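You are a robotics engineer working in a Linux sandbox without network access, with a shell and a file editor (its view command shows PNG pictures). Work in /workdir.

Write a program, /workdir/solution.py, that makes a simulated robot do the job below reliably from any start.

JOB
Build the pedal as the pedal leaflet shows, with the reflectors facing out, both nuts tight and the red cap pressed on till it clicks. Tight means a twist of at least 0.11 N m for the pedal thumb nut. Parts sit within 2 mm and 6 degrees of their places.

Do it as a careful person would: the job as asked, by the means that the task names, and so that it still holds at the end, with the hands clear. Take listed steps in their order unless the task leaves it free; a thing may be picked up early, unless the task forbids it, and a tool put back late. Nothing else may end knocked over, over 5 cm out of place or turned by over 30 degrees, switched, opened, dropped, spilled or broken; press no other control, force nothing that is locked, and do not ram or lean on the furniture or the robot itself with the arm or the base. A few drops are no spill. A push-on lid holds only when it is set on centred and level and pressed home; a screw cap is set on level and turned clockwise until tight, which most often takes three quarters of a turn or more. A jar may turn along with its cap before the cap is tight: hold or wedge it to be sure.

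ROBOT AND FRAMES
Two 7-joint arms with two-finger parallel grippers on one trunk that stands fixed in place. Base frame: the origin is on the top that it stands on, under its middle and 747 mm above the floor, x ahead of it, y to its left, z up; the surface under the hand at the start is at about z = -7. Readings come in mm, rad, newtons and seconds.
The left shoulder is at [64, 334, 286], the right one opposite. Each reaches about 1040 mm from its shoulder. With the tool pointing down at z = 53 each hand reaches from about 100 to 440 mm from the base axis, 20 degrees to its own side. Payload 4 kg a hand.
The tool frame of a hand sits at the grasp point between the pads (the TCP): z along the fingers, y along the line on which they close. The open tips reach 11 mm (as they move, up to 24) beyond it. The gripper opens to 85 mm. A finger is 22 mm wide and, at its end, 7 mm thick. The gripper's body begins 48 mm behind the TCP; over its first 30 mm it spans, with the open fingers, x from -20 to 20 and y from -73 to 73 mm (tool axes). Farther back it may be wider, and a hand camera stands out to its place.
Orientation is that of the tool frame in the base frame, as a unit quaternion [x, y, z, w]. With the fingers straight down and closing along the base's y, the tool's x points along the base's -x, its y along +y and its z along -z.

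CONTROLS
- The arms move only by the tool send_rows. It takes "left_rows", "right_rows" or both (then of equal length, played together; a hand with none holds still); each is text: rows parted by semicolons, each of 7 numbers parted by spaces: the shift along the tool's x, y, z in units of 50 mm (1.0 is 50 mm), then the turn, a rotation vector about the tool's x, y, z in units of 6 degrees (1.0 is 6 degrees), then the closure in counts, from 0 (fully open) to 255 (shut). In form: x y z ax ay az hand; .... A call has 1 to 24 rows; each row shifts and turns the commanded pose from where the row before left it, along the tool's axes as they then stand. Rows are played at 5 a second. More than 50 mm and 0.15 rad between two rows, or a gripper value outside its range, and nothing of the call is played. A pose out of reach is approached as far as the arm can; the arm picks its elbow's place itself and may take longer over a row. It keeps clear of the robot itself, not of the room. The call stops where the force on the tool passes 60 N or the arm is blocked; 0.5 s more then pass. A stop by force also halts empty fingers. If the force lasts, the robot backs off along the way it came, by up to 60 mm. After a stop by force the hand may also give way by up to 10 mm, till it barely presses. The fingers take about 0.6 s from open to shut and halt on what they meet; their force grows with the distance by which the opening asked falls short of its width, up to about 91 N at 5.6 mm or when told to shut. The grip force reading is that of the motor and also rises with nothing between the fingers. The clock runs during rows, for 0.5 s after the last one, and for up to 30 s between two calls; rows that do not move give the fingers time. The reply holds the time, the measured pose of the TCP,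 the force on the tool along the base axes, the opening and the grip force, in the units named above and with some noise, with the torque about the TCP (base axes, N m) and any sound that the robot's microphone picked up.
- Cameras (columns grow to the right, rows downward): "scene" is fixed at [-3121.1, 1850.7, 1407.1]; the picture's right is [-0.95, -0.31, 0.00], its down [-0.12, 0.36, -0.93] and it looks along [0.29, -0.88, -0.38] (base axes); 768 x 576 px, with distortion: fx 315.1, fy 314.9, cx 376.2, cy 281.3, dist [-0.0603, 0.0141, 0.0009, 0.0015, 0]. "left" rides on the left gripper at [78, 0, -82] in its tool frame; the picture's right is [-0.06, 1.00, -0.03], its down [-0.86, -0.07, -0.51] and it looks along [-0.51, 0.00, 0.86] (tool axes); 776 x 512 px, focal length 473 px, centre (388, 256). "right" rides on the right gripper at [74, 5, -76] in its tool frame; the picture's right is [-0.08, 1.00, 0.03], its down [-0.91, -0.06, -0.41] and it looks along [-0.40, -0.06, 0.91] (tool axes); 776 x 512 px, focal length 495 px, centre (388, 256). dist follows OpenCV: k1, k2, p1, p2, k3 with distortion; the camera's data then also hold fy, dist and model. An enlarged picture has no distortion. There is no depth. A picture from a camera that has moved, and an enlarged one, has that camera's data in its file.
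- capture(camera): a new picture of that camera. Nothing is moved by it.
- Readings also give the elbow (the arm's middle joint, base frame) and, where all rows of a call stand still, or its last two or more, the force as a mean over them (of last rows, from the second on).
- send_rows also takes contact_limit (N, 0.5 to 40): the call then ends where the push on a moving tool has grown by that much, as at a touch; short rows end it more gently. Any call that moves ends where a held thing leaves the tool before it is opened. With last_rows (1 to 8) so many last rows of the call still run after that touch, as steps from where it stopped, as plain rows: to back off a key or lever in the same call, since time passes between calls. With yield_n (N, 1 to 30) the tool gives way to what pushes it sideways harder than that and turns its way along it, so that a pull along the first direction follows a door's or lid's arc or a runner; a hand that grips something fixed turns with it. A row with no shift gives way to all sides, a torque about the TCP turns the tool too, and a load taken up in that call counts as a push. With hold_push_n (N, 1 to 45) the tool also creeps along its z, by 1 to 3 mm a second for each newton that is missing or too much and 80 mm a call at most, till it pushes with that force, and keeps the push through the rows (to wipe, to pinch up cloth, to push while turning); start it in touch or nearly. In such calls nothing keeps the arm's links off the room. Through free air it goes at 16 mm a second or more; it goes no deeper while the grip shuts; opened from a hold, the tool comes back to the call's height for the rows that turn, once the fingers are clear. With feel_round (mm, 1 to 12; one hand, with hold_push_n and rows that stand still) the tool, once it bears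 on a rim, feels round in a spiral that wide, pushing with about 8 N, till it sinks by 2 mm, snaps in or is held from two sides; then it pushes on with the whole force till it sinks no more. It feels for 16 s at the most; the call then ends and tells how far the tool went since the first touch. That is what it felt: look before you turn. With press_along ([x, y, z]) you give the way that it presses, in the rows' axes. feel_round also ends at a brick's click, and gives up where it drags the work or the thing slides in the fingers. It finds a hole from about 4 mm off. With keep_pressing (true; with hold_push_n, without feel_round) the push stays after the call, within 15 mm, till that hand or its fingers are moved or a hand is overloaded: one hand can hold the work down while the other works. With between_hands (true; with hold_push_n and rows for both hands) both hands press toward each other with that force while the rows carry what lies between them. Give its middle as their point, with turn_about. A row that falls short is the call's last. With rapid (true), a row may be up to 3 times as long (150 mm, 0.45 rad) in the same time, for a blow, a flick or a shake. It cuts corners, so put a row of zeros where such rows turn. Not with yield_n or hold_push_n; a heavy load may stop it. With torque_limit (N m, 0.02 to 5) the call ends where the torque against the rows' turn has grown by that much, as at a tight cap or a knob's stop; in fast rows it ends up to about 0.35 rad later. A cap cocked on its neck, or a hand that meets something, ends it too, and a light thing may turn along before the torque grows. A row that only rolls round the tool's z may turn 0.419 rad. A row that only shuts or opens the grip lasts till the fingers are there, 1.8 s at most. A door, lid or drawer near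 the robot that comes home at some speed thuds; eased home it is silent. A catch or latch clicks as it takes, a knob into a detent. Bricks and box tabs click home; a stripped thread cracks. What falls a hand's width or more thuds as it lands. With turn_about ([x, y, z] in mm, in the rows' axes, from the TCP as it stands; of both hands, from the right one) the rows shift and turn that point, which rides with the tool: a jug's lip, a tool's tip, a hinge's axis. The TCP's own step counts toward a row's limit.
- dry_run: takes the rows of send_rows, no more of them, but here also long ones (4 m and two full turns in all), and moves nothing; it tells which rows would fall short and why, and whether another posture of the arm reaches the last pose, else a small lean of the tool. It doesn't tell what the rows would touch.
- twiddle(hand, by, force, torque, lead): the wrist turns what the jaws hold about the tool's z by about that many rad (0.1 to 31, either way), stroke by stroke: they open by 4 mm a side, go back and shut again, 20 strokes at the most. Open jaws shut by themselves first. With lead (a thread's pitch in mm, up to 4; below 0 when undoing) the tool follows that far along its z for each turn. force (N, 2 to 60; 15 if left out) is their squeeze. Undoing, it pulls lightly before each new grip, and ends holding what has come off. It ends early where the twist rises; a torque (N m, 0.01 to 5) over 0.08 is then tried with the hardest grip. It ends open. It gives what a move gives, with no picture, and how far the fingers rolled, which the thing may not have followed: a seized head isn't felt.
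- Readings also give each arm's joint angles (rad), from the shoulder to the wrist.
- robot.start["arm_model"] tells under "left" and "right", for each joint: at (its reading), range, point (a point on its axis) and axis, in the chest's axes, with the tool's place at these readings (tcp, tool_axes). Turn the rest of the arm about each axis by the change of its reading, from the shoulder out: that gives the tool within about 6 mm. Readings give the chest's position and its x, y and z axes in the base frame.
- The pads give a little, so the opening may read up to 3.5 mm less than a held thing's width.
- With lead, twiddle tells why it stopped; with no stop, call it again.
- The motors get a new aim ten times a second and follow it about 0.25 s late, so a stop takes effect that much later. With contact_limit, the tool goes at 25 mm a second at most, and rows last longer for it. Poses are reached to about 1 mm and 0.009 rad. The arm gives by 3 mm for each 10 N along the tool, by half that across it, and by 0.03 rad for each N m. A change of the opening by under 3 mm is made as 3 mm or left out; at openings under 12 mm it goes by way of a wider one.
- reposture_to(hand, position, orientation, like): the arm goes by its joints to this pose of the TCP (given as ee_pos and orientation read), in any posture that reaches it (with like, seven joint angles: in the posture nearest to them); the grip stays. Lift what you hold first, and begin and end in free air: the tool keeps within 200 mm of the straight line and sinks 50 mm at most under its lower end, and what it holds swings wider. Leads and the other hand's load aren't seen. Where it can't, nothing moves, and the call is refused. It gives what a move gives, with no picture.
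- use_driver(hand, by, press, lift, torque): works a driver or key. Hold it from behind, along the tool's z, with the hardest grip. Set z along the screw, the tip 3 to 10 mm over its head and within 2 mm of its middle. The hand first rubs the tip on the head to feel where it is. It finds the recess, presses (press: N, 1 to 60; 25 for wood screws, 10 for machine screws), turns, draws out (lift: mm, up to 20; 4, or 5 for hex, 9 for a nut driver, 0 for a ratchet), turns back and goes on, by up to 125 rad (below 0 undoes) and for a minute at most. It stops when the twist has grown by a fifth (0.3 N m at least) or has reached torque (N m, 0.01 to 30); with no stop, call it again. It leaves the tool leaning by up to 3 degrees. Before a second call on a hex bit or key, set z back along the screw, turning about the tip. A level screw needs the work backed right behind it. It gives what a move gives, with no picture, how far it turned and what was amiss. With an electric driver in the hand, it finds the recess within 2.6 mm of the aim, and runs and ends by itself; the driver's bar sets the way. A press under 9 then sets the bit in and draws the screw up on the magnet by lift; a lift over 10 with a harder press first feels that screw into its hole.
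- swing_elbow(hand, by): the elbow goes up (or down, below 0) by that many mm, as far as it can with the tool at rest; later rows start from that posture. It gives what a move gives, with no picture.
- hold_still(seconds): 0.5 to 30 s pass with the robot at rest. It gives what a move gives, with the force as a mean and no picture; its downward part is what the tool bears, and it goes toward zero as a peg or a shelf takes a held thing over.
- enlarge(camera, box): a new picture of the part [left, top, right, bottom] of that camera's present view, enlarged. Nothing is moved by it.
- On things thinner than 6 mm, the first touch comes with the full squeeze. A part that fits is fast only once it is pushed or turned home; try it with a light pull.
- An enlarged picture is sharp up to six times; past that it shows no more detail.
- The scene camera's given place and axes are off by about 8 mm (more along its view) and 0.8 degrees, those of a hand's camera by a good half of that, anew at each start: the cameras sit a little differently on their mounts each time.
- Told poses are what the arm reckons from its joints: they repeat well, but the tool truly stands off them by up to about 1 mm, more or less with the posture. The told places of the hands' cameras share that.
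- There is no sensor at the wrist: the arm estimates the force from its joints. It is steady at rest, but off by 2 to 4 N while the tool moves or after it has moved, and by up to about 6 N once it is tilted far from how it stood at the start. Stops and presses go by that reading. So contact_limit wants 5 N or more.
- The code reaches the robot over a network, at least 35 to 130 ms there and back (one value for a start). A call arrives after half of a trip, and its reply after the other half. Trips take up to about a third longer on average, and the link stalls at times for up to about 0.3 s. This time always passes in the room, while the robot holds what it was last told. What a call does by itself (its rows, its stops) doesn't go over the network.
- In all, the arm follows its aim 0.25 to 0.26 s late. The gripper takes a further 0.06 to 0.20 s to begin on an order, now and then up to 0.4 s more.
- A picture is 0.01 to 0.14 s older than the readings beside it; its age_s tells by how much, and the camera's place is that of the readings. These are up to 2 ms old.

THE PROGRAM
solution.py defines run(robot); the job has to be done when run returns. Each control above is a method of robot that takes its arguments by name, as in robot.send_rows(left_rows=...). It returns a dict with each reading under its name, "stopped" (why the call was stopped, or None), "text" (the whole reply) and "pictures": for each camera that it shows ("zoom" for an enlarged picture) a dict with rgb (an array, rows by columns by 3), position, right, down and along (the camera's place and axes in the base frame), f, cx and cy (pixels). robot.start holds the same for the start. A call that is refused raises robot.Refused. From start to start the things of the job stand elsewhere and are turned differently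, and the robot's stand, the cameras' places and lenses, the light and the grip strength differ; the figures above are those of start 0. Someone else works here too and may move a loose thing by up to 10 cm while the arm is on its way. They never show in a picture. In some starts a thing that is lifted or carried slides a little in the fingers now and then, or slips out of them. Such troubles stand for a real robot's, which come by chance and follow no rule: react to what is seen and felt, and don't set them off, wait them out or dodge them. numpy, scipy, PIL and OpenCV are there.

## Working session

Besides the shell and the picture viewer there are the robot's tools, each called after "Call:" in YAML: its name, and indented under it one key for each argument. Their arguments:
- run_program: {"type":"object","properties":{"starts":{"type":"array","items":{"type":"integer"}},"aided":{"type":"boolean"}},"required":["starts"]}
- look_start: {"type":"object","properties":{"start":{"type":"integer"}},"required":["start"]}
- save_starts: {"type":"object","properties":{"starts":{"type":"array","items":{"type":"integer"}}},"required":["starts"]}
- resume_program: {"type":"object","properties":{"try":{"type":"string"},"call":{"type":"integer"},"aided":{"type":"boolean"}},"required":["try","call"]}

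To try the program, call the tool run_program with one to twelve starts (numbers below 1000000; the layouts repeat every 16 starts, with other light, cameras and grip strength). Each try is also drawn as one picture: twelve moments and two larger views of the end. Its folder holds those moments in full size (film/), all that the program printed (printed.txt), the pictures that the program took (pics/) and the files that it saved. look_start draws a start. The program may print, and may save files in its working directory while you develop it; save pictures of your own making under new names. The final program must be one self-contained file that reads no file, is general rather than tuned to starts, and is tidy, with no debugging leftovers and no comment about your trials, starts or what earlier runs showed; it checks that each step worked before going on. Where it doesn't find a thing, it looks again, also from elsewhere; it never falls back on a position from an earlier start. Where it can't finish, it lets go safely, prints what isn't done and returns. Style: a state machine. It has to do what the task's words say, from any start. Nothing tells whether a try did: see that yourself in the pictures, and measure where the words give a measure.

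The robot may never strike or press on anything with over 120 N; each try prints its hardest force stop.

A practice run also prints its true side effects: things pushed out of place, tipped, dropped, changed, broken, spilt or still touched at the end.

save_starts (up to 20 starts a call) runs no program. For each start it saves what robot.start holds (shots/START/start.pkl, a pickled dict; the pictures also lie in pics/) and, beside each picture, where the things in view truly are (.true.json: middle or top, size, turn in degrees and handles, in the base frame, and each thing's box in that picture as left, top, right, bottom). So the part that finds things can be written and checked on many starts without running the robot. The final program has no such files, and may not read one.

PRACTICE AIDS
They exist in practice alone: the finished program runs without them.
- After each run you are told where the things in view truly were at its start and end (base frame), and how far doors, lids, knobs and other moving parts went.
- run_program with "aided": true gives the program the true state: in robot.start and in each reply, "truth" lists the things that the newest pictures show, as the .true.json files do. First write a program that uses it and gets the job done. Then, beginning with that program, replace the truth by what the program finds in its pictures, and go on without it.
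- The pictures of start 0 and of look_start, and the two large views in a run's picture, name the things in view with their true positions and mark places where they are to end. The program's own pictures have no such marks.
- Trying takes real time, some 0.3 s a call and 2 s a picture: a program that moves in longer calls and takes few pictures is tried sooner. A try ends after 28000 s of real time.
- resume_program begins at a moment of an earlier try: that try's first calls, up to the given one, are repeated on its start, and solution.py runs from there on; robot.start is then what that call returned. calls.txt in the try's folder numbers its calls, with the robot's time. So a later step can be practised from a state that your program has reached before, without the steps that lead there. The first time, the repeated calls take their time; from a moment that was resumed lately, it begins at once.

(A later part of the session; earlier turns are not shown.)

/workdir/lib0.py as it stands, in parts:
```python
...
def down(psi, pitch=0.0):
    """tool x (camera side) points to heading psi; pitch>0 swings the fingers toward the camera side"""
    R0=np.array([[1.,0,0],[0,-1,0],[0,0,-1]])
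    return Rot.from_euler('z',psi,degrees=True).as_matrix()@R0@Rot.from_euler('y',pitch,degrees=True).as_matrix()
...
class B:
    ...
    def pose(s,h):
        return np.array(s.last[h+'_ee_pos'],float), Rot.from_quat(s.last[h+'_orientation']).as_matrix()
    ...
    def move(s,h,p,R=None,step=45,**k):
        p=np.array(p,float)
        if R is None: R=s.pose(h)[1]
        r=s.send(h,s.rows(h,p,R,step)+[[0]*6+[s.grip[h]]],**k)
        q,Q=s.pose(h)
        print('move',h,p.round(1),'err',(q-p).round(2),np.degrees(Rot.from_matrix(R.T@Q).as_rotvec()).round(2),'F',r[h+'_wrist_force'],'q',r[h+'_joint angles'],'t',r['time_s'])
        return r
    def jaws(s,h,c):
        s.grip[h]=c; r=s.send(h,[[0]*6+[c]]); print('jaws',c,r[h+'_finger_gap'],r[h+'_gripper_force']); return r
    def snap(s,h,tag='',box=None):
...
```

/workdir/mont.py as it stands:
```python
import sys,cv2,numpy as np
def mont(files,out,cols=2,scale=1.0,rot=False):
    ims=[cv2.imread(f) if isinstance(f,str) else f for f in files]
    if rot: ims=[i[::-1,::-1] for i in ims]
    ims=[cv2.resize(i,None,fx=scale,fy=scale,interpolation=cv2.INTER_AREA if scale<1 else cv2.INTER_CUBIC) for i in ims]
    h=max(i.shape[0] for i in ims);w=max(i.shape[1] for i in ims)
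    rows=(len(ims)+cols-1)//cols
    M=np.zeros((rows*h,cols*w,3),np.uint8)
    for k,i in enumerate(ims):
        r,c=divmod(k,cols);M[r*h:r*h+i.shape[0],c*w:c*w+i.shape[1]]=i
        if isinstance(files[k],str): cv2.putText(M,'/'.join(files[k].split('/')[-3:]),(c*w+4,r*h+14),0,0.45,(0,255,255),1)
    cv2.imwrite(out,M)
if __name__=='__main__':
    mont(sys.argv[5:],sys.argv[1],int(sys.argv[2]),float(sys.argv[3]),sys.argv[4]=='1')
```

Call:
run_program:
  starts: [1,16,17]
  aided: true

```text
start 1: the program ran to its end; ended at 33 s after 24 calls; force stops 0; side effects: none; picture: runs/003_start1/film.png
truly, at the start (base frame, mm): pedal thumb nut middle [418.0, -186.0, 4.0], turned 86.0 degrees; cassette leaflet middle [569.0, 182.0, 124.0], turned -87.0 degrees; pedal leaflet middle [559.0, -255.0, 124.0], turned -87.0 degrees; pedal board middle [268.0, -63.0, 10.0], turned -87.0 degrees; pedal spindle in its jig middle [216.0, -66.0, 64.0], turned -87.0 degrees; bicycle bell middle [759.0, -33.0, 46.0], turned -18.0 degrees
truly, at the end (base frame, mm): pedal bearing middle [209.0, -281.0, 19.0], turned -83.0 degrees; pedal barrel middle [201.0, -446.0, 8.0], turned 5.0 degrees; pedal end plate middle [341.0, -272.0, 21.0], turned 99.0 degrees; dust cap middle [161.0, -346.0, 4.0], turned 159.0 degrees; pedal leaflet middle [559.0, -255.0, 124.0], turned -87.0 degrees; cassette leaflet middle [569.0, 182.0, 124.0], turned -87.0 degrees; pedal spindle in its jig middle [216.0, -66.0, 64.0], turned -87.0 degrees; pedal board middle [268.0, -63.0, 10.0], turned -87.0 degrees
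move left [459.2 -20.8 362.9] err [0. 0. 0.] [0. 0. 0.] F [0.0, -0.2, 0.0] q [0.707, 0.546, -0.024, 0.941, 0.012, 1.656, 2.417] t 1.0
move right [ 434.6 -621.9  330. ] err [0.1 0.1 0.8] [ 0.11 -0.11 -0.11] F [0.1, -0.8, 0.3] q [-0.475, 0.398, 0.298, 1.293, -0.115, 1.466, -2.381] t 2.2
move left [260. 420. 340.] err [-0.7 -0.1  0.4] [-0.15 -0.19  0.21] F [-0.5, -0.3, 0.1] q [-0.045, -0.513, 0.333, 2.133, 0.04, 1.173, 0.358] t 8.4
move right [ 260. -420.  340.] err [ 0.1  0.  -0.4] [0.09 0.04 0.13] F [-1.7, 0.3, 0.3] q [-0.061, -0.511, 0.328, 2.138, 0.033, 1.164, 0.365] t 14.5
move left [260. 220. 340.] err [ 1.5  0.3 -0.8] [ 0.27  0.28 -0.19] F [-0.3, 1.7, 0.5] q [-0.161, -0.517, -0.478, 2.101, -0.131, 1.168, -0.276] t 16.4
move left [260.  20. 340.] err [-0.8 -0.2  0.4] [-0.11 -0.08 -0.02] F [-1.1, 0.1, -0.6] q [-0.703, -0.436, -1.435, 1.74, -0.206, 1.206, -0.724] t 18.3
move left [280. 150. 300.] err [ 0.4  0.5 -0.2] [0.16 0.   0.  ] F [-0.7, -0.9, -0.6] q [-0.201, -0.024, -0.846, 1.901, -0.019, 1.255, 0.932] t 21.6
move left [280. 350. 300.] err [-0.4 -0.2  0.3] [ 0.24  0.08 -0.16] F [-1.0, -0.6, -0.9] q [-0.414, -0.197, -0.246, 2.046, -0.052, 1.285, 1.756] t 23.5
move right [ 260. -220.  340.] err [ 0.  -0.4  0. ] [0.09 0.04 0.13] F [-1.0, 0.5, 0.5] q [-0.169, -0.52, -0.475, 2.098, -0.141, 1.176, -0.26] t 25.4
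move right [260. -20. 340.] err [-0.2  0.  -1.3] [-0.13  0.04  0.09] F [-1.3, 0.3, 0.0] q [-0.714, -0.454, -1.426, 1.742, -0.225, 1.208, -0.705] t 27.3
move right [ 280. -150.  300.] err [0.8 0.  1.2] [ 0.    0.16 -0.08] F [-0.6, 0.2, -0.4] q [-0.229, -0.024, -0.869, 1.895, -0.021, 1.26, 0.937] t 30.6
move right [ 280. -350.  300.] err [-0.8  0.1  0.9] [ 0.08 -0.24 -0.16] F [-0.6, 0.3, 0.5] q [-0.435, -0.195, -0.269, 2.042, -0.051, 1.29, 1.758] t 32.5
real 41.2514545917511

start 16: the program ran to its end; ended at 34 s after 24 calls; force stops 0; side effects: none; picture: runs/003_start16/film.png
truly, at the start (base frame, mm): rubber tread block middle [228.0, 134.0, 37.0], turned -39.0 degrees; pedal reflector middle [274.0, 165.0, 36.0], turned 103.0 degrees; rubber tread block middle [279.0, -200.0, 37.0], turned 116.0 degrees; pedal reflector middle [266.0, 66.0, 36.0], turned 94.0 degrees; pedal end plate middle [346.0, -324.0, 18.0], turned -96.0 degrees; pedal thumb nut middle [390.0, -350.0, 12.0], turned 82.0 degrees; pedal leaflet middle [570.0, -290.0, 117.0], turned -88.0 degrees; pedal board middle [260.0, -101.0, 7.0], turned -85.0 degrees; pedal spindle in its jig middle [206.0, -106.0, 64.0], turned -85.0 degrees; cassette leaflet middle [552.0, 156.0, 117.0], turned -85.0 degrees
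truly, at the end (base frame, mm): pedal bearing middle [200.0, -265.0, 16.0], turned -102.0 degrees; pedal bearing middle [206.0, -335.0, 16.0], turned -103.0 degrees; pedal barrel middle [321.0, -398.0, 37.0], turned -140.0 degrees; rubber tread block middle [228.0, 134.0, 37.0], turned -39.0 degrees; pedal end plate middle [346.0, -324.0, 18.0], turned -96.0 degrees; pedal thumb nut middle [390.0, -350.0, 12.0], turned 82.0 degrees; pedal thumb nut middle [151.0, -291.0, 2.0], turned 92.0 degrees; pedal leaflet middle [570.0, -290.0, 117.0], turned -88.0 degrees; pedal spindle in its jig middle [206.0, -106.0, 64.0], turned -85.0 degrees; pedal board middle [260.0, -101.0, 7.0], turned -85.0 degrees; cassette leaflet middle [552.0, 156.0, 117.0], turned -85.0 degrees
move left [371.7 -58.3 340.5] err [0. 0. 0.] [0. 0. 0.] F [0.0, 0.1, 0.2] q [0.918, 0.452, 0.045, 1.164, -0.019, 1.525, 2.265] t 1.0
move right [ 473.8 -537.9  330. ] err [0.3 0.1 0. ] [ 0.   -0.11  0.  ] F [-0.3, -1.6, -2.2] q [-0.056, 0.398, 0.639, 1.347, -0.236, 1.47, -2.461] t 2.2
move left [260. 420. 340.] err [-0.4  0.1  0.4] [ 0.   -0.08  0.  ] F [-0.8, 0.2, -0.4] q [0.068, -0.536, 0.372, 2.136, 0.098, 1.175, 0.264] t 8.5
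move right [ 260. -420.  340.] err [ 0.  -0.6  0.5] [-0.11  0.17 -0.02] F [-1.1, -1.7, -0.5] q [0.398, -0.621, 0.466, 2.142, 0.271, 1.216, -0.012] t 14.7
move left [260. 220. 340.] err [-0.8 -0.4 -0.5] [ 0.23 -0.08  0.04] F [-1.3, 0.4, -1.5] q [-0.047, -0.489, -0.44, 2.098, -0.079, 1.168, -0.361] t 16.7
move left [260.  20. 340.] err [0.8 0.3 0.5] [ 0.04  0.04 -0.23] F [-2.5, 1.3, -0.7] q [-0.698, -0.323, -1.562, 1.74, -0.056, 1.18, -0.887] t 18.9
move left [280. 150. 300.] err [0.5 0.2 0.4] [0.32 0.32 0.4 ] F [-0.1, -0.3, -0.2] q [0.012, -0.03, -0.639, 1.906, -0.019, 1.253, 0.934] t 22.2
move left [280. 350. 300.] err [-1.1  0.6  0.1] [ 0.24 -0.08 -0.08] F [-0.7, 0.2, -0.6] q [-0.229, -0.195, -0.103, 2.051, -0.019, 1.283, 1.702] t 24.2
move right [ 260. -220.  340.] err [-0.5  0.1 -0.3] [-0.23  0.15 -0.04] F [0.0, -1.6, -1.1] q [0.3, -0.435, -0.291, 2.103, 0.079, 1.164, -0.606] t 26.4
move right [260. -20. 340.] err [-0.1  0.6  1. ] [ 0.21 -0.3   0.15] F [-0.5, -1.3, -0.8] q [0.386, 0.112, -0.967, 1.742, 0.447, 1.281, -1.466] t 28.5
move right [ 280. -150.  300.] err [ 1.1 -0.8 -0.3] [ 0.08  0.24 -0.16] F [-0.5, 0.0, -0.8] q [0.295, -0.026, -0.365, 1.909, -0.014, 1.257, 0.916] t 32.2
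move right [ 280. -350.  300.] err [-0.8  0.2  1.5] [-0.16  0.   -0.  ] F [-1.1, -0.9, -1.7] q [0.124, -0.206, 0.173, 2.054, 0.037, 1.288, 1.607] t 34.2
real 44.729804039001465

start 17: the program ran to its end; ended at 33 s after 24 calls; force stops 0; side effects: none; picture: runs/003_start17/film.png
truly, at the start (base frame, mm): rubber tread block middle [96.0, 83.0, 27.0], turned -98.0 degrees; pedal end plate middle [341.0, -272.0, 21.0], turned 99.0 degrees; pedal thumb nut middle [418.0, -186.0, 4.0], turned 86.0 degrees; pedal thumb nut middle [288.0, -276.0, 15.0], turned -176.0 degrees; pedal leaflet middle [559.0, -255.0, 124.0], turned -87.0 degrees; bicycle bell middle [759.0, -33.0, 46.0], turned -18.0 degrees; cassette leaflet middle [569.0, 182.0, 124.0], turned -87.0 degrees; pedal board middle [268.0, -63.0, 10.0], turned -87.0 degrees; pedal spindle in its jig middle [216.0, -66.0, 64.0], turned -87.0 degrees
truly, at the end (base frame, mm): pedal bearing middle [209.0, -281.0, 19.0], turned -83.0 degrees; pedal barrel middle [215.0, -448.0, 8.0], turned -175.0 degrees; rubber tread block middle [96.0, 83.0, 27.0], turned -98.0 degrees; pedal end plate middle [341.0, -272.0, 21.0], turned 99.0 degrees; pedal thumb nut middle [288.0, -276.0, 15.0], turned -176.0 degrees; dust cap middle [161.0, -346.0, 4.0], turned 159.0 degrees; pedal leaflet middle [559.0, -255.0, 124.0], turned -87.0 degrees; cassette leaflet middle [569.0, 182.0, 124.0], turned -87.0 degrees; pedal spindle in its jig middle [216.0, -66.0, 64.0], turned -87.0 degrees; pedal board middle [268.0, -63.0, 10.0], turned -87.0 degrees
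move left [537.6 -77.5 330. ] err [0.  0.3 0. ] [0. 0. 0.] F [-0.2, -0.4, -0.3] q [0.731, 0.881, 0.134, 0.412, -0.106, 1.852, 2.468] t 1.0
move right [ 384.5 -428.   339.8] err [0. 0. 0.] [0. 0. 0.] F [-0.2, -0.1, 0.1] q [-2.407, -0.661, -1.253, 1.656, -0.63, 1.693, -2.002] t 2.0
move left [260. 420. 340.] err [-0.3 -0.2  0.6] [-0.13  0.15  0.09] F [0.8, -1.3, -0.3] q [0.12, -0.552, 0.391, 2.14, 0.122, 1.175, 0.227] t 8.2
move right [ 260. -420.  340.] err [0.5 0.  0.1] [-0.09  0.04 -0.13] F [0.3, -0.9, 0.2] q [-0.785, -0.449, -0.009, 2.128, -0.262, 1.218, 0.84] t 14.3
move left [260. 220. 340.] err [ 0.2 -0.3 -1.3] [ 0.38 -0.3  -0.17] F [0.4, -0.1, -0.5] q [-0.005, -0.475, -0.428, 2.098, -0.054, 1.166, -0.401] t 16.2
move left [260.  20. 340.] err [-0.1  0.2  0.7] [-0.07  0.28 -0.25] F [0.3, 0.3, -0.5] q [-0.689, -0.307, -1.578, 1.742, -0.028, 1.176, -0.918] t 18.4
move left [280. 150. 300.] err [ 0.1 -0.5 -0.3] [-0.24 -0.08  0.4 ] F [1.6, -0.1, 0.0] q [-0.016, -0.017, -0.675, 1.899, -0.012, 1.26, 0.922] t 21.7
move left [280. 350. 300.] err [-0.2  0.4  0. ] [-0.08  0.24 -0.16] F [0.4, -0.6, -0.5] q [-0.264, -0.19, -0.126, 2.046, -0.03, 1.286, 1.717] t 23.6
move right [ 260. -220.  340.] err [-0.5  0.1 -0.4] [-0.23  0.04 -0.04] F [-0.8, -1.5, -0.1] q [-0.834, -0.759, -0.56, 2.096, -0.496, 1.382, 0.354] t 25.5
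move right [260. -20. 340.] err [-0.1  0.2  1.2] [0.09 0.04 0.13] F [0.1, -2.0, 0.9] q [-0.876, -0.81, -1.103, 1.74, -0.641, 1.438, -0.239] t 27.5
move right [ 280. -150.  300.] err [ 0.   0.  -0.3] [ 0.16  0.32 -0.08] F [-0.6, 0.6, 1.3] q [-0.726, -0.049, -1.318, 1.894, -0.056, 1.258, 1.0] t 30.8
move right [ 280. -350.  300.] err [-0.3 -0.4  0.4] [ 0.    0.16 -0.08] F [1.4, 1.4, -0.5] q [-0.721, -0.211, -0.48, 2.039, -0.103, 1.293, 1.85] t 32.9
real 40.5586941242218
```

```bash
cd /workdir; ls runs
```

```text
002_start0
003_start1
003_start16
003_start17
```

```bash
cd /workdir; cat > dv.py <<'E'
import pickle,glob,cv2,numpy as np,json,sys
from mont import mont
np.set_printoptions(precision=2,suppress=True,linewidth=200)
def load(f):
    d=pickle.load(open(f,'rb'))
    if d['pic']['rgb'].ndim<3: d['pic']['rgb']=cv2.imdecode(d['pic']['rgb'],1)
    d['file']=f
    return d
def shots(run): return [load(f) for f in sorted(glob.glob(f'runs/{run}/s[0-9]*.pkl'))]
def bgr(d):
    im=np.ascontiguousarray(d['pic']['rgb'][:,:,::-1]); cv2.putText(im,d['file'][5:-4],(4,14),0,0.45,(0,255,255),1); return im
if __name__=='__main__':
    # dv.py cols scale run idx,idx,.. [run idx,..]
    ims=[]
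    for run,idx in zip(sys.argv[3::2],sys.argv[4::2]):
        fs=sorted(glob.glob(f'runs/{run}/s[0-9]*.pkl'))
        ims+=[bgr(load(fs[int(i)])) for i in idx.split(',')] if idx!='all' else [bgr(load(f)) for f in fs]
    mont(ims,'v/a.png',int(sys.argv[1]),float(sys.argv[2]))
E
python3 dv.py 2 1 003_start1 0,2,3,5,6,7; sed -i "s/^FOOT=/LOG=open('log.txt','w')\ndef log(*a): print(*a,file=LOG,flush=True)\nFOOT=/; s/print('move'/log('move'/; s/print('jaws'/log('jaws'/" lib0.py
```

```text
(no output)
```

View /workdir/v/a.png

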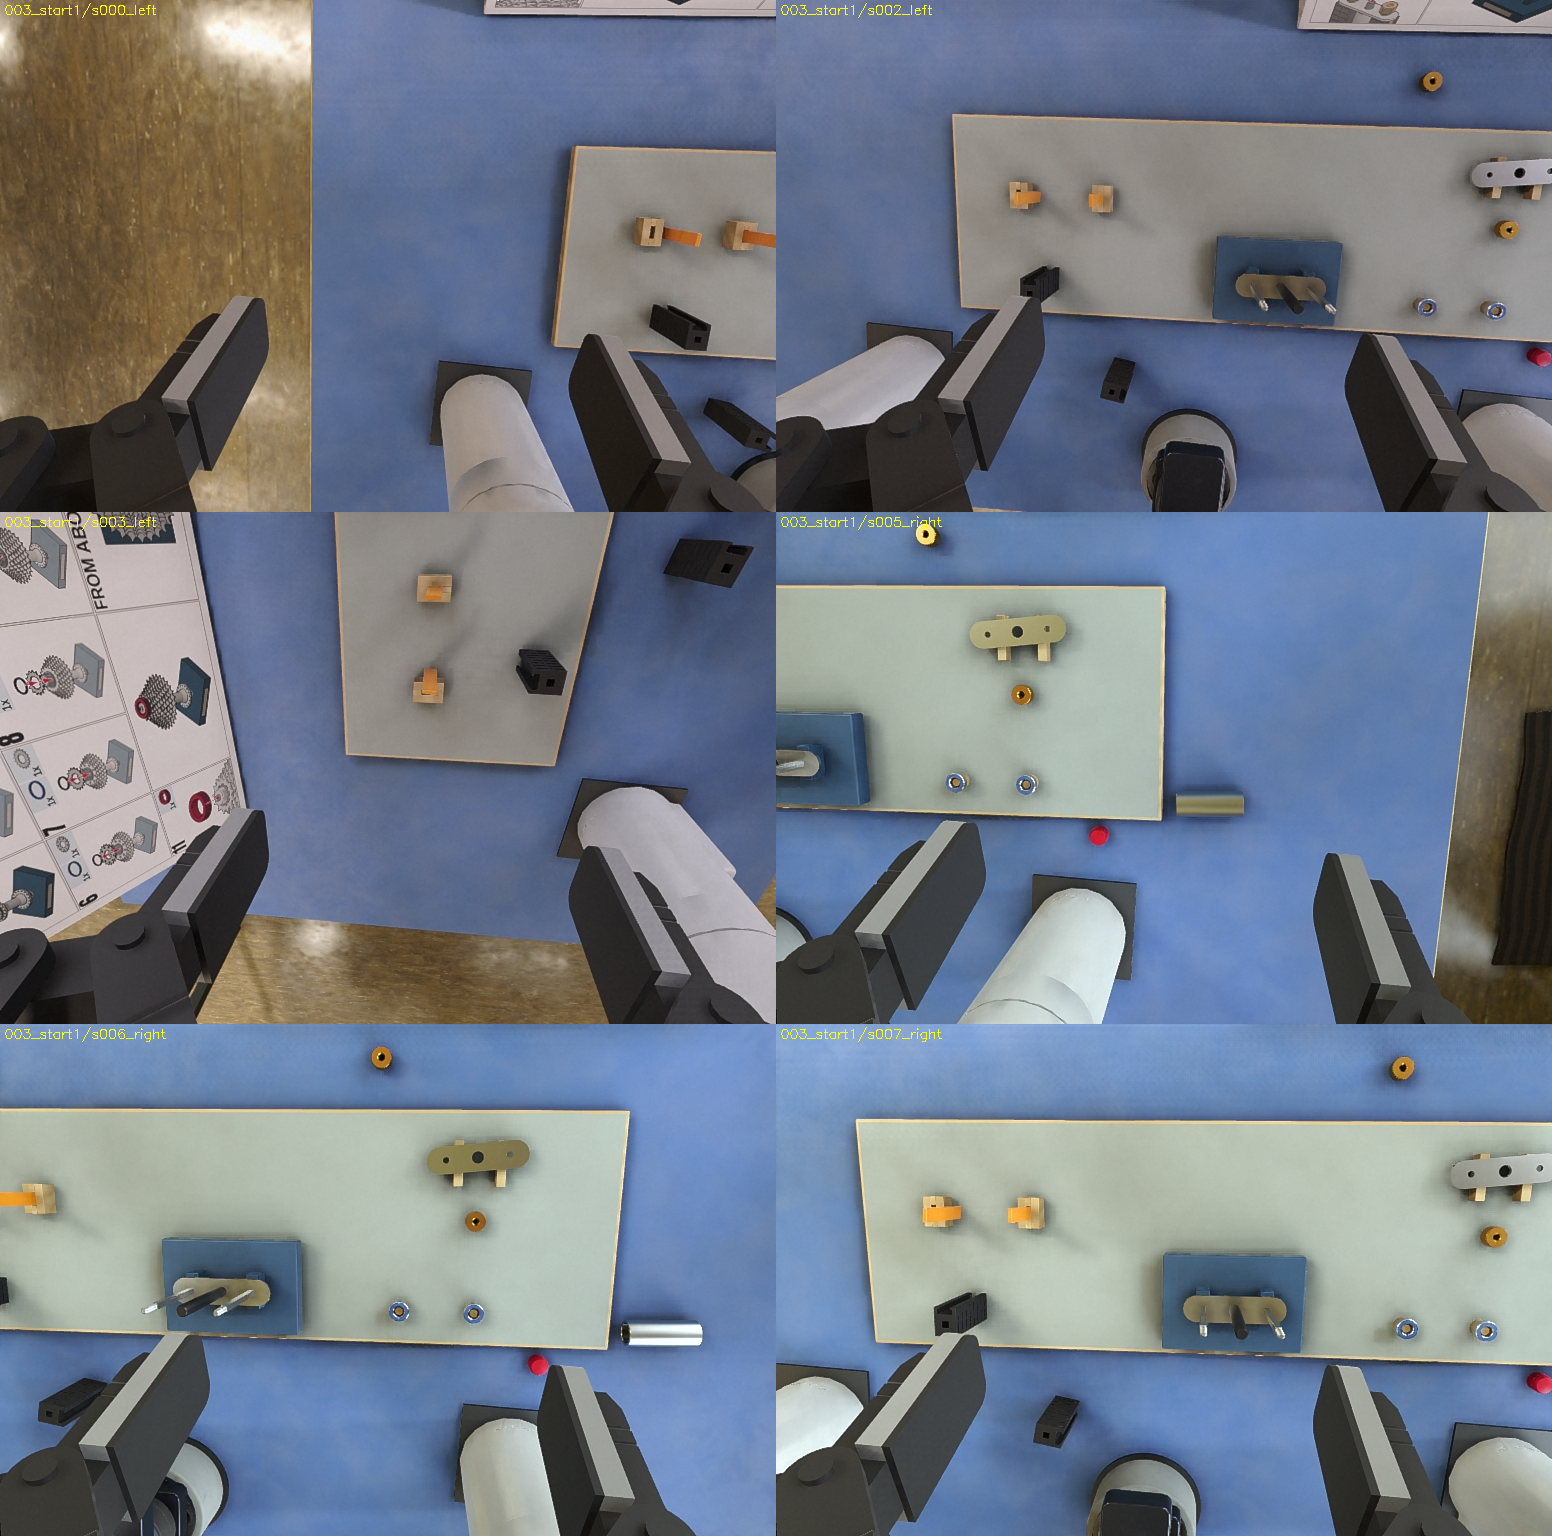

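```bash
cd /workdir; cat lib0.py > solution.py; cat >> solution.py <<'E'
def run(robot):
    b=B(robot)
    for h,sg in (('left',1),('right',-1)):
        p,R=b.pose(h)
        if p[2]<320: b.move(h,[p[0],p[1],330])
    for h,sg in (('left',1),('right',-1)):
        b.move(h,[280,sg*470,340],down(0,22))
    for h,sg in (('left',1),('right',-1)):
        b.snap(h)
        for y in (280,90):
            b.move(h,[280,sg*y,340],down(0,22)); b.snap(h)
        for y in (20,210,400):
            b.move(h,[260,sg*y,310],down(0,5)); b.snap(h)
        b.move(h,[300,sg*480,340],down(-sg*90,-35))
    json.dump(list(b.truth.values()),open('truth.json','w'))
E
```

```text
(no output)
```

Call:
run_program:
  starts: [2,3,4,5,6,7,8]
  aided: true

```text
start 2: the program ran to its end; ended at 41 s after 30 calls; force stops 0; side effects: none; picture: runs/004_start2/film.png
truly, at the start (base frame, mm): pedal end plate middle [345.0, -131.0, 15.0], turned -95.0 degrees; pedal leaflet middle [615.0, -169.0, 123.0], turned -90.0 degrees; cassette leaflet middle [609.0, 312.0, 123.0], turned -90.0 degrees; pedal board middle [294.0, 84.0, 5.0], turned -90.0 degrees; pedal spindle in its jig middle [243.0, 84.0, 58.0], turned -90.0 degrees
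truly, at the end (base frame, mm): rubber tread block middle [156.0, 292.0, 21.0], turned -9.0 degrees; pedal reflector middle [317.0, 360.0, 32.0], turned 85.0 degrees; rubber tread block middle [143.0, 237.0, 21.0], turned 80.0 degrees; pedal reflector middle [307.0, 277.0, 32.0], turned 80.0 degrees; cassette leaflet middle [609.0, 312.0, 123.0], turned -90.0 degrees

start 3: the program ran to its end; ended at 37 s after 28 calls; force stops 0; side effects: none; picture: runs/004_start3/film.png
truly, at the start (base frame, mm): rubber tread block middle [292.0, -152.0, 41.0], turned -177.0 degrees; pedal end plate middle [352.0, -229.0, 23.0], turned 112.0 degrees; pedal thumb nut middle [308.0, -234.0, 16.0], turned 97.0 degrees; cassette leaflet middle [556.0, 249.0, 123.0], turned -84.0 degrees; pedal leaflet middle [546.0, -244.0, 123.0], turned -77.0 degrees; pedal board middle [268.0, -12.0, 11.0], turned -84.0 degrees; pedal spindle in its jig middle [213.0, -18.0, 69.0], turned -84.0 degrees
truly, at the end (base frame, mm): rubber tread block middle [218.0, 182.0, 41.0], turned -139.0 degrees; pedal reflector middle [253.0, 282.0, 40.0], turned 86.0 degrees; pedal reflector middle [253.0, 174.0, 40.0], turned 97.0 degrees; pedal thumb nut middle [137.0, 86.0, 4.0], turned 119.0 degrees; pedal leaflet middle [546.0, -244.0, 123.0], turned -77.0 degrees; cassette leaflet middle [556.0, 249.0, 123.0], turned -84.0 degrees

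start 4: the program ran to its end; ended at 42 s after 30 calls; force stops 0; side effects: none; picture: runs/004_start4/film.png
truly, at the start (base frame, mm): pedal reflector middle [303.0, 101.0, 35.0], turned 85.0 degrees; pedal end plate middle [313.0, -293.0, 18.0], turned 87.0 degrees; pedal thumb nut middle [263.0, -237.0, 11.0], turned 95.0 degrees; pedal board middle [263.0, -69.0, 7.0], turned -93.0 degrees; pedal spindle in its jig middle [209.0, -66.0, 63.0], turned -93.0 degrees; cassette leaflet middle [586.0, 147.0, 123.0], turned -93.0 degrees; pedal leaflet middle [538.0, -325.0, 123.0], turned -88.0 degrees
truly, at the end (base frame, mm): pedal reflector middle [306.0, 216.0, 35.0], turned -97.0 degrees; rubber tread block middle [185.0, 114.0, 36.0], turned -176.0 degrees; pedal leaflet middle [538.0, -325.0, 123.0], turned -88.0 degrees

start 5: the program ran to its end; ended at 39 s after 29 calls; force stops 0; side effects: none; picture: runs/004_start5/film.png
truly, at the start (base frame, mm): pedal reflector middle [309.0, 251.0, 33.0], turned 81.0 degrees; rubber tread block middle [380.0, 219.0, 34.0], turned 57.0 degrees; pedal reflector middle [315.0, 198.0, 33.0], turned 78.0 degrees; pedal end plate middle [316.0, -211.0, 17.0], turned 91.0 degrees; pedal leaflet middle [505.0, -293.0, 128.0], turned -92.0 degrees; pedal spindle in its jig middle [221.0, 11.0, 60.0], turned -93.0 degrees; pedal board middle [272.0, 8.0, 6.0], turned -93.0 degrees; cassette leaflet middle [598.0, 221.0, 128.0], turned -93.0 degrees
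truly, at the end (base frame, mm): rubber tread block middle [199.0, 256.0, 34.0], turned 25.0 degrees; pedal reflector middle [309.0, 251.0, 33.0], turned 81.0 degrees; rubber tread block middle [380.0, 219.0, 34.0], turned 57.0 degrees; pedal reflector middle [315.0, 198.0, 33.0], turned 78.0 degrees; pedal leaflet middle [505.0, -293.0, 128.0], turned -92.0 degrees

start 6: the program ran to its end; ended at 38 s after 29 calls; force stops 0; side effects: none; picture: runs/004_start6/film.png
truly, at the start (base frame, mm): rubber tread block middle [456.0, 159.0, 25.0], turned -167.0 degrees; pedal end plate middle [338.0, -238.0, 19.0], turned 76.0 degrees; pedal thumb nut middle [410.0, -213.0, 1.0], turned 60.0 degrees; pedal leaflet middle [545.0, -294.0, 133.0], turned -97.0 degrees; cassette leaflet middle [646.0, 187.0, 133.0], turned -97.0 degrees; pedal board middle [308.0, -6.0, 8.0], turned -97.0 degrees; pedal spindle in its jig middle [255.0, 0.0, 64.0], turned -97.0 degrees
truly, at the end (base frame, mm): rubber tread block middle [456.0, 159.0, 25.0], turned -167.0 degrees; pedal reflector middle [363.0, 262.0, 36.0], turned 83.0 degrees; rubber tread block middle [227.0, 186.0, 37.0], turned -46.0 degrees; pedal reflector middle [333.0, 178.0, 36.0], turned 72.0 degrees; pedal leaflet middle [545.0, -294.0, 133.0], turned -97.0 degrees

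start 7: the program ran to its end; ended at 39 s after 29 calls; force stops 0; side effects: none; picture: runs/004_start7/film.png
truly, at the start (base frame, mm): rubber tread block middle [277.0, 414.0, 39.0], turned -136.0 degrees; rubber tread block middle [208.0, 386.0, 39.0], turned 40.0 degrees; pedal end plate middle [339.0, -17.0, 22.0], turned 96.0 degrees; cassette leaflet middle [612.0, 417.0, 125.0], turned -93.0 degrees; pedal leaflet middle [535.0, -153.0, 125.0], turned -101.0 degrees; pedal board middle [287.0, 203.0, 11.0], turned -93.0 degrees; pedal spindle in its jig middle [235.0, 205.0, 65.0], turned -93.0 degrees
truly, at the end (base frame, mm): rubber tread block middle [277.0, 414.0, 39.0], turned -136.0 degrees; pedal reflector middle [324.0, 465.0, 38.0], turned 87.0 degrees; rubber tread block middle [208.0, 386.0, 39.0], turned 40.0 degrees; pedal reflector middle [309.0, 404.0, 38.0], turned 69.0 degrees; pedal thumb nut middle [136.0, 290.0, 4.0], turned 78.0 degrees; cassette leaflet middle [612.0, 417.0, 125.0], turned -93.0 degrees; pedal spindle in its jig middle [235.0, 205.0, 65.0], turned -93.0 degrees; pedal board middle [287.0, 203.0, 11.0], turned -93.0 degrees

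start 8: the program ran to its end; ended at 39 s after 29 calls; force stops 0; side effects: none; picture: runs/004_start8/film.png
truly, at the start (base frame, mm): rubber tread block middle [323.0, 113.0, 35.0], turned 78.0 degrees; pedal end plate middle [306.0, -276.0, 18.0], turned -108.0 degrees; pedal leaflet middle [515.0, -352.0, 123.0], turned -83.0 degrees; pedal board middle [260.0, -64.0, 7.0], turned -92.0 degrees; pedal spindle in its jig middle [209.0, -62.0, 61.0], turned -92.0 degrees; cassette leaflet middle [583.0, 153.0, 123.0], turned -92.0 degrees
truly, at the end (base frame, mm): rubber tread block middle [323.0, 113.0, 35.0], turned 78.0 degrees; pedal reflector middle [281.0, 183.0, 34.0], turned 83.0 degrees; pedal leaflet middle [515.0, -352.0, 123.0], turned -83.0 degrees
```

Call:
run_program:
  starts: [9,10,11,12,13,14,15,32,33]
  aided: true

```text
start 9: the program ran to its end; ended at 39 s after 28 calls; force stops 0; side effects: none; picture: runs/005_start9/film.png
truly, at the start (base frame, mm): pedal barrel middle [224.0, -300.0, 36.0], turned 41.0 degrees; rubber tread block middle [113.0, 93.0, 25.0], turned -111.0 degrees; rubber tread block middle [379.0, -175.0, 25.0], turned 152.0 degrees; pedal end plate middle [290.0, -287.0, 18.0], turned -87.0 degrees; pedal thumb nut middle [248.0, -222.0, 12.0], turned 113.0 degrees; dust cap middle [362.0, -305.0, 1.0], turned 135.0 degrees; pedal leaflet middle [515.0, -321.0, 130.0], turned -97.0 degrees; cassette leaflet middle [586.0, 136.0, 130.0], turned -95.0 degrees; pedal board middle [253.0, -66.0, 7.0], turned -95.0 degrees; pedal spindle in its jig middle [201.0, -61.0, 62.0], turned -95.0 degrees
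truly, at the end (base frame, mm): rubber tread block middle [113.0, 93.0, 25.0], turned -111.0 degrees; pedal reflector middle [302.0, 212.0, 35.0], turned 78.0 degrees; rubber tread block middle [379.0, -175.0, 25.0], turned 152.0 degrees; pedal reflector middle [285.0, 138.0, 35.0], turned 99.0 degrees; pedal leaflet middle [515.0, -321.0, 130.0], turned -97.0 degrees

start 10: the program ran to its end; ended at 39 s after 29 calls; force stops 0; side effects: none; picture: runs/005_start10/film.png
truly, at the start (base frame, mm): rubber tread block middle [263.0, 225.0, 34.0], turned 110.0 degrees; pedal reflector middle [305.0, 322.0, 33.0], turned 88.0 degrees; pedal reflector middle [306.0, 206.0, 33.0], turned 89.0 degrees; pedal end plate middle [344.0, -210.0, 16.0], turned 95.0 degrees; pedal thumb nut middle [438.0, -80.0, -2.0], turned 160.0 degrees; pedal leaflet middle [572.0, -254.0, 114.0], turned -94.0 degrees; pedal spindle in its jig middle [226.0, 17.0, 62.0], turned -90.0 degrees; pedal board middle [280.0, 17.0, 4.0], turned -90.0 degrees; cassette leaflet middle [595.0, 245.0, 114.0], turned -90.0 degrees
truly, at the end (base frame, mm): rubber tread block middle [263.0, 225.0, 34.0], turned 110.0 degrees; pedal reflector middle [305.0, 322.0, 33.0], turned 88.0 degrees; rubber tread block middle [192.0, 183.0, 34.0], turned 116.0 degrees; pedal reflector middle [306.0, 206.0, 33.0], turned 89.0 degrees; pedal leaflet middle [572.0, -254.0, 114.0], turned -94.0 degrees

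start 11: the program ran to its end; ended at 42 s after 30 calls; force stops 0; side effects: none; picture: runs/005_start11/film.png
truly, at the start (base frame, mm): rubber tread block middle [150.0, 317.0, 21.0], turned -172.0 degrees; pedal reflector middle [303.0, 343.0, 31.0], turned 80.0 degrees; pedal reflector middle [297.0, 222.0, 31.0], turned 103.0 degrees; pedal leaflet middle [531.0, -237.0, 119.0], turned -96.0 degrees; cassette leaflet middle [588.0, 284.0, 119.0], turned -92.0 degrees; pedal board middle [268.0, 63.0, 4.0], turned -92.0 degrees; pedal spindle in its jig middle [216.0, 64.0, 58.0], turned -92.0 degrees
truly, at the end (base frame, mm): rubber tread block middle [150.0, 317.0, 21.0], turned -172.0 degrees; pedal reflector middle [303.0, 343.0, 31.0], turned 80.0 degrees; rubber tread block middle [183.0, 216.0, 32.0], turned -112.0 degrees; pedal reflector middle [297.0, 222.0, 31.0], turned 103.0 degrees; pedal leaflet middle [531.0, -237.0, 119.0], turned -96.0 degrees; cassette leaflet middle [588.0, 284.0, 119.0], turned -92.0 degrees

start 12: the program ran to its end; ended at 38 s after 28 calls; force stops 0; side effects: none; picture: runs/005_start12/film.png
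truly, at the start (base frame, mm): rubber tread block middle [99.0, 25.0, 28.0], turned 100.0 degrees; pedal end plate middle [295.0, -283.0, 22.0], turned -89.0 degrees; pedal thumb nut middle [307.0, -351.0, 16.0], turned -138.0 degrees; cassette leaflet middle [565.0, 156.0, 125.0], turned -92.0 degrees; pedal leaflet middle [501.0, -310.0, 125.0], turned -90.0 degrees; pedal board middle [241.0, -61.0, 11.0], turned -92.0 degrees; pedal spindle in its jig middle [188.0, -58.0, 66.0], turned -92.0 degrees; bicycle bell middle [774.0, -89.0, 46.0], turned 30.0 degrees
truly, at the end (base frame, mm): rubber tread block middle [153.0, 151.0, 40.0], turned 91.0 degrees; pedal reflector middle [280.0, 223.0, 39.0], turned -99.0 degrees; rubber tread block middle [99.0, 25.0, 28.0], turned 100.0 degrees; pedal leaflet middle [501.0, -310.0, 125.0], turned -90.0 degrees

start 13: the program ran to its end; ended at 39 s after 29 calls; force stops 0; side effects: none; picture: runs/005_start13/film.png
truly, at the start (base frame, mm): rubber tread block middle [294.0, 211.0, 36.0], turned -178.0 degrees; pedal end plate middle [339.0, -249.0, 18.0], turned -103.0 degrees; pedal thumb nut middle [377.0, -236.0, 12.0], turned 122.0 degrees; pedal leaflet middle [583.0, -236.0, 119.0], turned -92.0 degrees; bicycle bell middle [758.0, -18.0, 41.0], turned -41.0 degrees; bicycle bell middle [758.0, 62.0, 41.0], turned -58.0 degrees; cassette leaflet middle [569.0, 214.0, 119.0], turned -87.0 degrees; bicycle bell lever middle [775.0, 36.0, 42.0], turned to -0.0 degrees (shut 0.0, open 35.0); pedal board middle [266.0, -29.0, 7.0], turned -87.0 degrees; pedal spindle in its jig middle [213.0, -32.0, 63.0], turned -87.0 degrees; bicycle bell middle [890.0, -3.0, 41.0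], turned -28.0 degrees
truly, at the end (base frame, mm): rubber tread block middle [294.0, 211.0, 36.0], turned -178.0 degrees; pedal reflector middle [253.0, 246.0, 35.0], turned 80.0 degrees; pedal reflector middle [269.0, 173.0, 35.0], turned 91.0 degrees
truly, parts that move: bicycle bell lever turns from 0 (shut) to 35 (open) degrees: -0 at the start, -0 to -0 on the way, -0 at the end

start 14: the program ran to its end; ended at 41 s after 30 calls; force stops 0; side effects: none; picture: runs/005_start14/film.png
truly, at the start (base frame, mm): rubber tread block middle [396.0, 271.0, 34.0], turned -92.0 degrees; rubber tread block middle [351.0, 273.0, 34.0], turned 97.0 degrees; pedal end plate middle [332.0, -151.0, 17.0], turned -107.0 degrees; dust cap middle [412.0, -171.0, 0.0], turned -61.0 degrees; pedal leaflet middle [565.0, -219.0, 125.0], turned -101.0 degrees; cassette leaflet middle [619.0, 270.0, 125.0], turned -95.0 degrees; pedal board middle [288.0, 65.0, 6.0], turned -95.0 degrees; pedal spindle in its jig middle [237.0, 69.0, 60.0], turned -95.0 degrees; bicycle bell middle [796.0, 55.0, 44.0], turned -39.0 degrees
truly, at the end (base frame, mm): pedal reflector middle [337.0, 338.0, 33.0], turned 86.0 degrees; rubber tread block middle [351.0, 273.0, 34.0], turned 97.0 degrees; pedal reflector middle [325.0, 240.0, 33.0], turned -95.0 degrees

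start 15: the program ran to its end; ended at 38 s after 28 calls; force stops 0; side effects: none; picture: runs/005_start15/film.png
truly, at the start (base frame, mm): pedal barrel middle [259.0, -444.0, 41.0], turned -91.0 degrees; rubber tread block middle [362.0, -40.0, 41.0], turned 91.0 degrees; pedal thumb nut middle [377.0, -426.0, 6.0], turned 156.0 degrees; pedal leaflet middle [532.0, -517.0, 136.0], turned -94.0 degrees; cassette leaflet middle [581.0, 4.0, 136.0], turned -91.0 degrees; pedal board middle [264.0, -221.0, 12.0], turned -91.0 degrees; pedal spindle in its jig middle [211.0, -220.0, 67.0], turned -91.0 degrees
truly, at the end (base frame, mm): pedal barrel middle [259.0, -444.0, 41.0], turned -91.0 degrees; rubber tread block middle [362.0, -40.0, 41.0], turned 91.0 degrees; pedal leaflet middle [532.0, -517.0, 136.0], turned -94.0 degrees; pedal spindle in its jig middle [211.0, -220.0, 67.0], turned -91.0 degrees; pedal board middle [264.0, -221.0, 12.0], turned -91.0 degrees

start 32: the program ran to its end; ended at 40 s after 29 calls; force stops 0; side effects: none; picture: runs/005_start32/film.png
truly, at the start (base frame, mm): pedal thumb nut middle [390.0, -350.0, 12.0], turned 82.0 degrees; pedal leaflet middle [570.0, -290.0, 117.0], turned -88.0 degrees; cassette leaflet middle [552.0, 156.0, 117.0], turned -85.0 degrees; pedal board middle [260.0, -101.0, 7.0], turned -85.0 degrees; pedal spindle in its jig middle [206.0, -106.0, 64.0], turned -85.0 degrees
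truly, at the end (base frame, mm): rubber tread block middle [228.0, 134.0, 37.0], turned -39.0 degrees; pedal reflector middle [274.0, 165.0, 36.0], turned 103.0 degrees; pedal leaflet middle [570.0, -290.0, 117.0], turned -88.0 degrees

start 33: the program ran to its end; ended at 42 s after 30 calls; force stops 0; side effects: none; picture: runs/005_start33/film.png
truly, at the start (base frame, mm): pedal end plate middle [341.0, -272.0, 21.0], turned 99.0 degrees; pedal thumb nut middle [418.0, -186.0, 4.0], turned 86.0 degrees; pedal leaflet middle [559.0, -255.0, 124.0], turned -87.0 degrees; pedal board middle [268.0, -63.0, 10.0], turned -87.0 degrees; pedal spindle in its jig middle [216.0, -66.0, 64.0], turned -87.0 degrees; cassette leaflet middle [569.0, 182.0, 124.0], turned -87.0 degrees; bicycle bell middle [759.0, -33.0, 46.0], turned -18.0 degrees
truly, at the end (base frame, mm): rubber tread block middle [193.0, 167.0, 38.0], turned 2.0 degrees; pedal reflector middle [278.0, 183.0, 37.0], turned 87.0 degrees; rubber tread block middle [96.0, 83.0, 27.0], turned -98.0 degrees; pedal leaflet middle [559.0, -255.0, 124.0], turned -87.0 degrees
```

```bash
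cd /workdir; python3 -c "
import json,glob,numpy as np
ab={'pedal bearing':'be','pedal barrel':'BA','rubber tread block':'bl','pedal reflector':'re','pedal end plate':'pl','pedal thumb nut':'nu','dust cap':'ca'}
for f in sorted(glob.glob('runs/00[45]_*/truth.json'),key=lambda f:int(f.split('start')[1].split('/')[0])):
    T=json.load(open(f)); j=[t for t in T if 'jig' in t['name']][0]
    o=f[9:-11]+' jig %d,%d,%d y%d s%d:'%(*j['centre'][:2],j['foot_top_z'][0],j['yaw'],j['size'][0])
    for n,a in ab.items():
        for t in T:
            if t['name']==n: o+=' %s(%d,%d,%d%s)'%(a,*t['centre'][:2],t['foot_top_z'][0]-j['foot_top_z'][0],' T%d'%t['tilt'] if t['tilt'] else '')
    print(o,{t['name'] for t in T if t['name'] not in ab and 'pedal' not in t['name'] and 'leaf' not in t['name']} or '')
"
```

```text
start2 jig 243,84,3 y-90 s120: be(223,-64,7) be(223,-129,7) BA(188,-278,-11) bl(143,237,-11) bl(156,292,-11) re(317,360,0) re(307,277,0) pl(345,-131,11) nu(242,-19,0) nu(290,-79,0) ca(302,-317,-11) 
start3 jig 213,-18,9 y-84 s129: be(210,-178,8) be(217,-248,8) BA(207,-317,0) bl(218,182,0) bl(292,-152,0) re(253,282,0) re(253,174,0) pl(352,-229,12) nu(308,-234,0) nu(137,86,-12) ca(260,-306,0) 
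start4 jig 209,-66,5 y-93 s126: be(183,-221,7) be(180,-289,7) BA(349,-406,0) bl(185,114,0) bl(123,-76,-12) re(306,216,0) re(303,101,0) pl(313,-293,11) nu(142,-168,-16 T90) nu(263,-237,0) ca(319,-371,0) 
start5 jig 221,11,4 y-93 s121: be(193,-137,8) be(190,-202,8) BA(256,-282,0) bl(199,256,0) bl(380,219,0) re(309,251,0) re(315,198,0) pl(316,-211,12) nu(150,29,-11) nu(141,-195,-11) ca(130,-247,-11) 
start6 jig 255,0,6 y-97 s126: be(218,-152,8) be(210,-220,8) BA(165,-367,-12) bl(456,159,-12) bl(227,186,0) re(363,262,0) re(333,178,0) pl(338,-238,11) nu(410,-213,-12) nu(172,-97,-12) ca(326,-377,-12) 
start7 jig 235,205,9 y-93 s122: be(209,56,7) be(206,-10,7) BA(235,-81,0) bl(277,414,0) bl(208,386,0) re(324,465,0) re(309,404,0) pl(339,-17,11) nu(136,290,-11) nu(186,-35,0) ca(248,18,0) 
start8 jig 209,-62,5 y-92 s121: be(184,-210,8) be(182,-275,8) BA(148,-376,0) bl(323,113,0) bl(258,-175,0) re(281,183,0) re(275,125,0) pl(306,-276,12) nu(271,-239,0) nu(230,-379,0) ca(156,-179,0) 
start9 jig 201,-61,6 y-95 s124: be(169,-212,7) be(163,-278,7) BA(224,-300,0) bl(113,93,-12) bl(379,-175,-12) re(302,212,0) re(285,138,0) pl(290,-287,11) nu(248,-222,0) nu(136,33,-12) ca(362,-305,-12) 
start10 jig 226,17,2 y-90 s130: be(205,-143,8) be(205,-213,8) BA(311,-332,0) bl(263,225,0) bl(192,183,0) re(305,322,0) re(306,206,0) pl(344,-210,12) nu(438,-80,-11) nu(318,-265,0) ca(277,-148,0) 
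start11 jig 216,64,2 y-92 s123: be(193,-86,7) be(191,-153,7) BA(130,-218,-11) bl(150,317,-11) bl(183,216,0) re(303,343,0) re(297,222,0) pl(320,-151,11) nu(145,46,-11) nu(140,-87,-11) ca(158,-268,0) 
start12 jig 188,-58,9 y-92 s125: be(162,-212,8) be(160,-279,8) BA(170,-421,-12) bl(153,151,0) bl(99,25,-12) re(280,223,0) re(273,122,0) pl(295,-283,11) nu(307,-351,0) nu(123,-98,-12) ca(200,-272,0) 
start13 jig 213,-32,5 y-87 s126: be(200,-187,8) be(203,-255,8) BA(199,-394,-11) bl(294,211,0) bl(140,-81,-11) re(253,246,0) re(269,173,0) pl(339,-249,12) nu(377,-236,0) nu(106,-141,-11) ca(331,-388,-11) 
start14 jig 237,69,5 y-95 s121: be(207,-78,7) be(201,-143,7) BA(133,-280,-12) bl(396,271,0) bl(351,273,0) re(337,338,0) re(325,240,0) pl(332,-151,11) nu(121,-67,-12) nu(277,-139,0) ca(412,-171,-12) 
start15 jig 211,-220,10 y-91 s124: be(190,-371,8) be(188,-438,8) BA(259,-444,0) bl(362,-40,0) bl(265,-349,0) re(304,30,0) re(280,-25,0) pl(317,-437,12) nu(377,-426,-11) nu(143,-131,-11) ca(295,-507,0) 
start32 jig 206,-106,5 y-85 s129: be(200,-265,8) be(206,-335,8) BA(321,-398,0) bl(228,134,0) bl(279,-200,0) re(274,165,0) re(266,66,0) pl(346,-324,12) nu(390,-350,0) nu(158,-295,-15 T43) ca(169,-206,0) 
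start33 jig 216,-66,8 y-87 s121: be(205,-216,8) be(209,-281,8) BA(195,-445,-16 T90) bl(193,167,0) bl(96,83,-11) re(278,183,0) re(282,115,0) pl(341,-272,12) nu(418,-186,-11) nu(288,-276,0) ca(161,-346,-11) 
```

```bash
cd /workdir; cat >> lib0.py <<'E'
    def cam(s,h):
        st=s.r.start; R0=Rot.from_quat(st[h+'_orientation']).as_matrix();p0=np.array(st[h+'_ee_pos']);c=st['pictures'][h]
        return R0.T@(np.array(c['position'])-p0), R0.T@np.array([c['right'],c['down'],c['along']]).T, c['f']
    def zoom(s,h,X,half,tag=''):
        t,C,f=s.cam(h); p,R=s.pose(h)
        v=(R@C).T@(np.array(X)-p-R@t); u=388+f*v[0]/v[2]; w=256+f*v[1]/v[2]; r=max(f*half/v[2],43)
        return s.snap(h,tag,[max(0,u-r),max(0,w-r),min(776,u+r),min(512,w+r)])
    def look(s,h,X,psi,pitch,dist,half,tag='',up=0.2):
        t,C,f=s.cam(h); R=down(psi,pitch); d=R@C@np.array([0,-up,1.]); d/=np.linalg.norm(d)
        s.move(h,np.array(X)-dist*d-R@t,R)
        return s.zoom(h,X,half,tag)
E
cat lib0.py > solution.py; cat >> solution.py <<'E'
def run(robot):
    b=B(robot)
    b.move('left',[280,400,340],down(0,0))
    h='right'
    b.move(h,[300,-290,330],down(178,-25))
    b.zoom(h,[546,-244,123],200)
    for y in (-130,-230,-340): b.zoom(h,[546-(y+244)*0.23,y,135],85)
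    b.move(h,[260,-250,250],down(30,0))
    b.look(h,[210,-178,20],30,0,230,18,'bear')
    b.look(h,[207,-317,60],30,0,190,30,'barrel')
    b.look(h,[308,-234,16],30,0,240,18,'nut')
    b.look(h,[260,-306,16],30,0,240,18,'cap')
    b.look(h,[352,-229,23],30,0,230,50,'plate')
    b.look(h,[292,-152,73],30,15,190,20,'block')
    b.move(h,[260,-150,250],down(0,0))
    b.look(h,[213,-18,75],6,-30,290,70,'jig',up=0.3)
    b.zoom(h,[213,-18,118],35,'jigtop')
    b.zoom(h,[213,-18,40],45,'jigbase')
    b.move(h,[260,-300,280],down(0,0))
    h='left'
    b.look(h,[218,182,73],-40,15,190,20,'block')
    b.look(h,[253,282,50],-90,-10,220,35,'refl')
    b.look(h,[253,282,50],90,-10,220,35,'refl')
    b.look(h,[253,282,70],90,15,190,12,'refl')
    b.move(h,[260,200,280],down(-90,0))
    b.move(h,[215,140,150],down(84,-55))
    b.zoom(h,[213,-18,75],70,'jig')
    b.move(h,[260,200,280])
    for c in (0,40,80,120,160,200,220,240,255): b.jaws(h,c)
E
```

```text
(no output)
```

Call:
run_program:
  starts: [3]
  aided: true

```text
start 3: the program ran to its end; ended at 69 s after 50 calls; force stops 0; side effects: none; picture: runs/006_start3/film.png
truly, at the start (base frame, mm): rubber tread block middle [292.0, -152.0, 41.0], turned -177.0 degrees; pedal end plate middle [352.0, -229.0, 23.0], turned 112.0 degrees; pedal thumb nut middle [308.0, -234.0, 16.0], turned 97.0 degrees; cassette leaflet middle [556.0, 249.0, 123.0], turned -84.0 degrees; pedal leaflet middle [546.0, -244.0, 123.0], turned -77.0 degrees; pedal board middle [268.0, -12.0, 11.0], turned -84.0 degrees; pedal spindle in its jig middle [213.0, -18.0, 69.0], turned -84.0 degrees
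truly, at the end (base frame, mm): pedal bearing middle [210.0, -178.0, 20.0], turned 91.0 degrees; pedal bearing middle [217.0, -248.0, 20.0], turned -73.0 degrees; pedal barrel middle [207.0, -317.0, 41.0], turned 6.0 degrees; rubber tread block middle [292.0, -152.0, 41.0], turned -177.0 degrees; pedal end plate middle [352.0, -229.0, 23.0], turned 112.0 degrees; pedal thumb nut middle [308.0, -234.0, 16.0], turned 97.0 degrees; dust cap middle [260.0, -306.0, 16.0], turned -45.0 degrees; pedal spindle in its jig middle [213.0, -18.0, 69.0], turned -84.0 degrees; pedal board middle [268.0, -12.0, 11.0], turned -84.0 degrees; pedal leaflet middle [546.0, -244.0, 123.0], turned -77.0 degrees; cassette leaflet middle [556.0, 249.0, 123.0], turned -84.0 degrees
```

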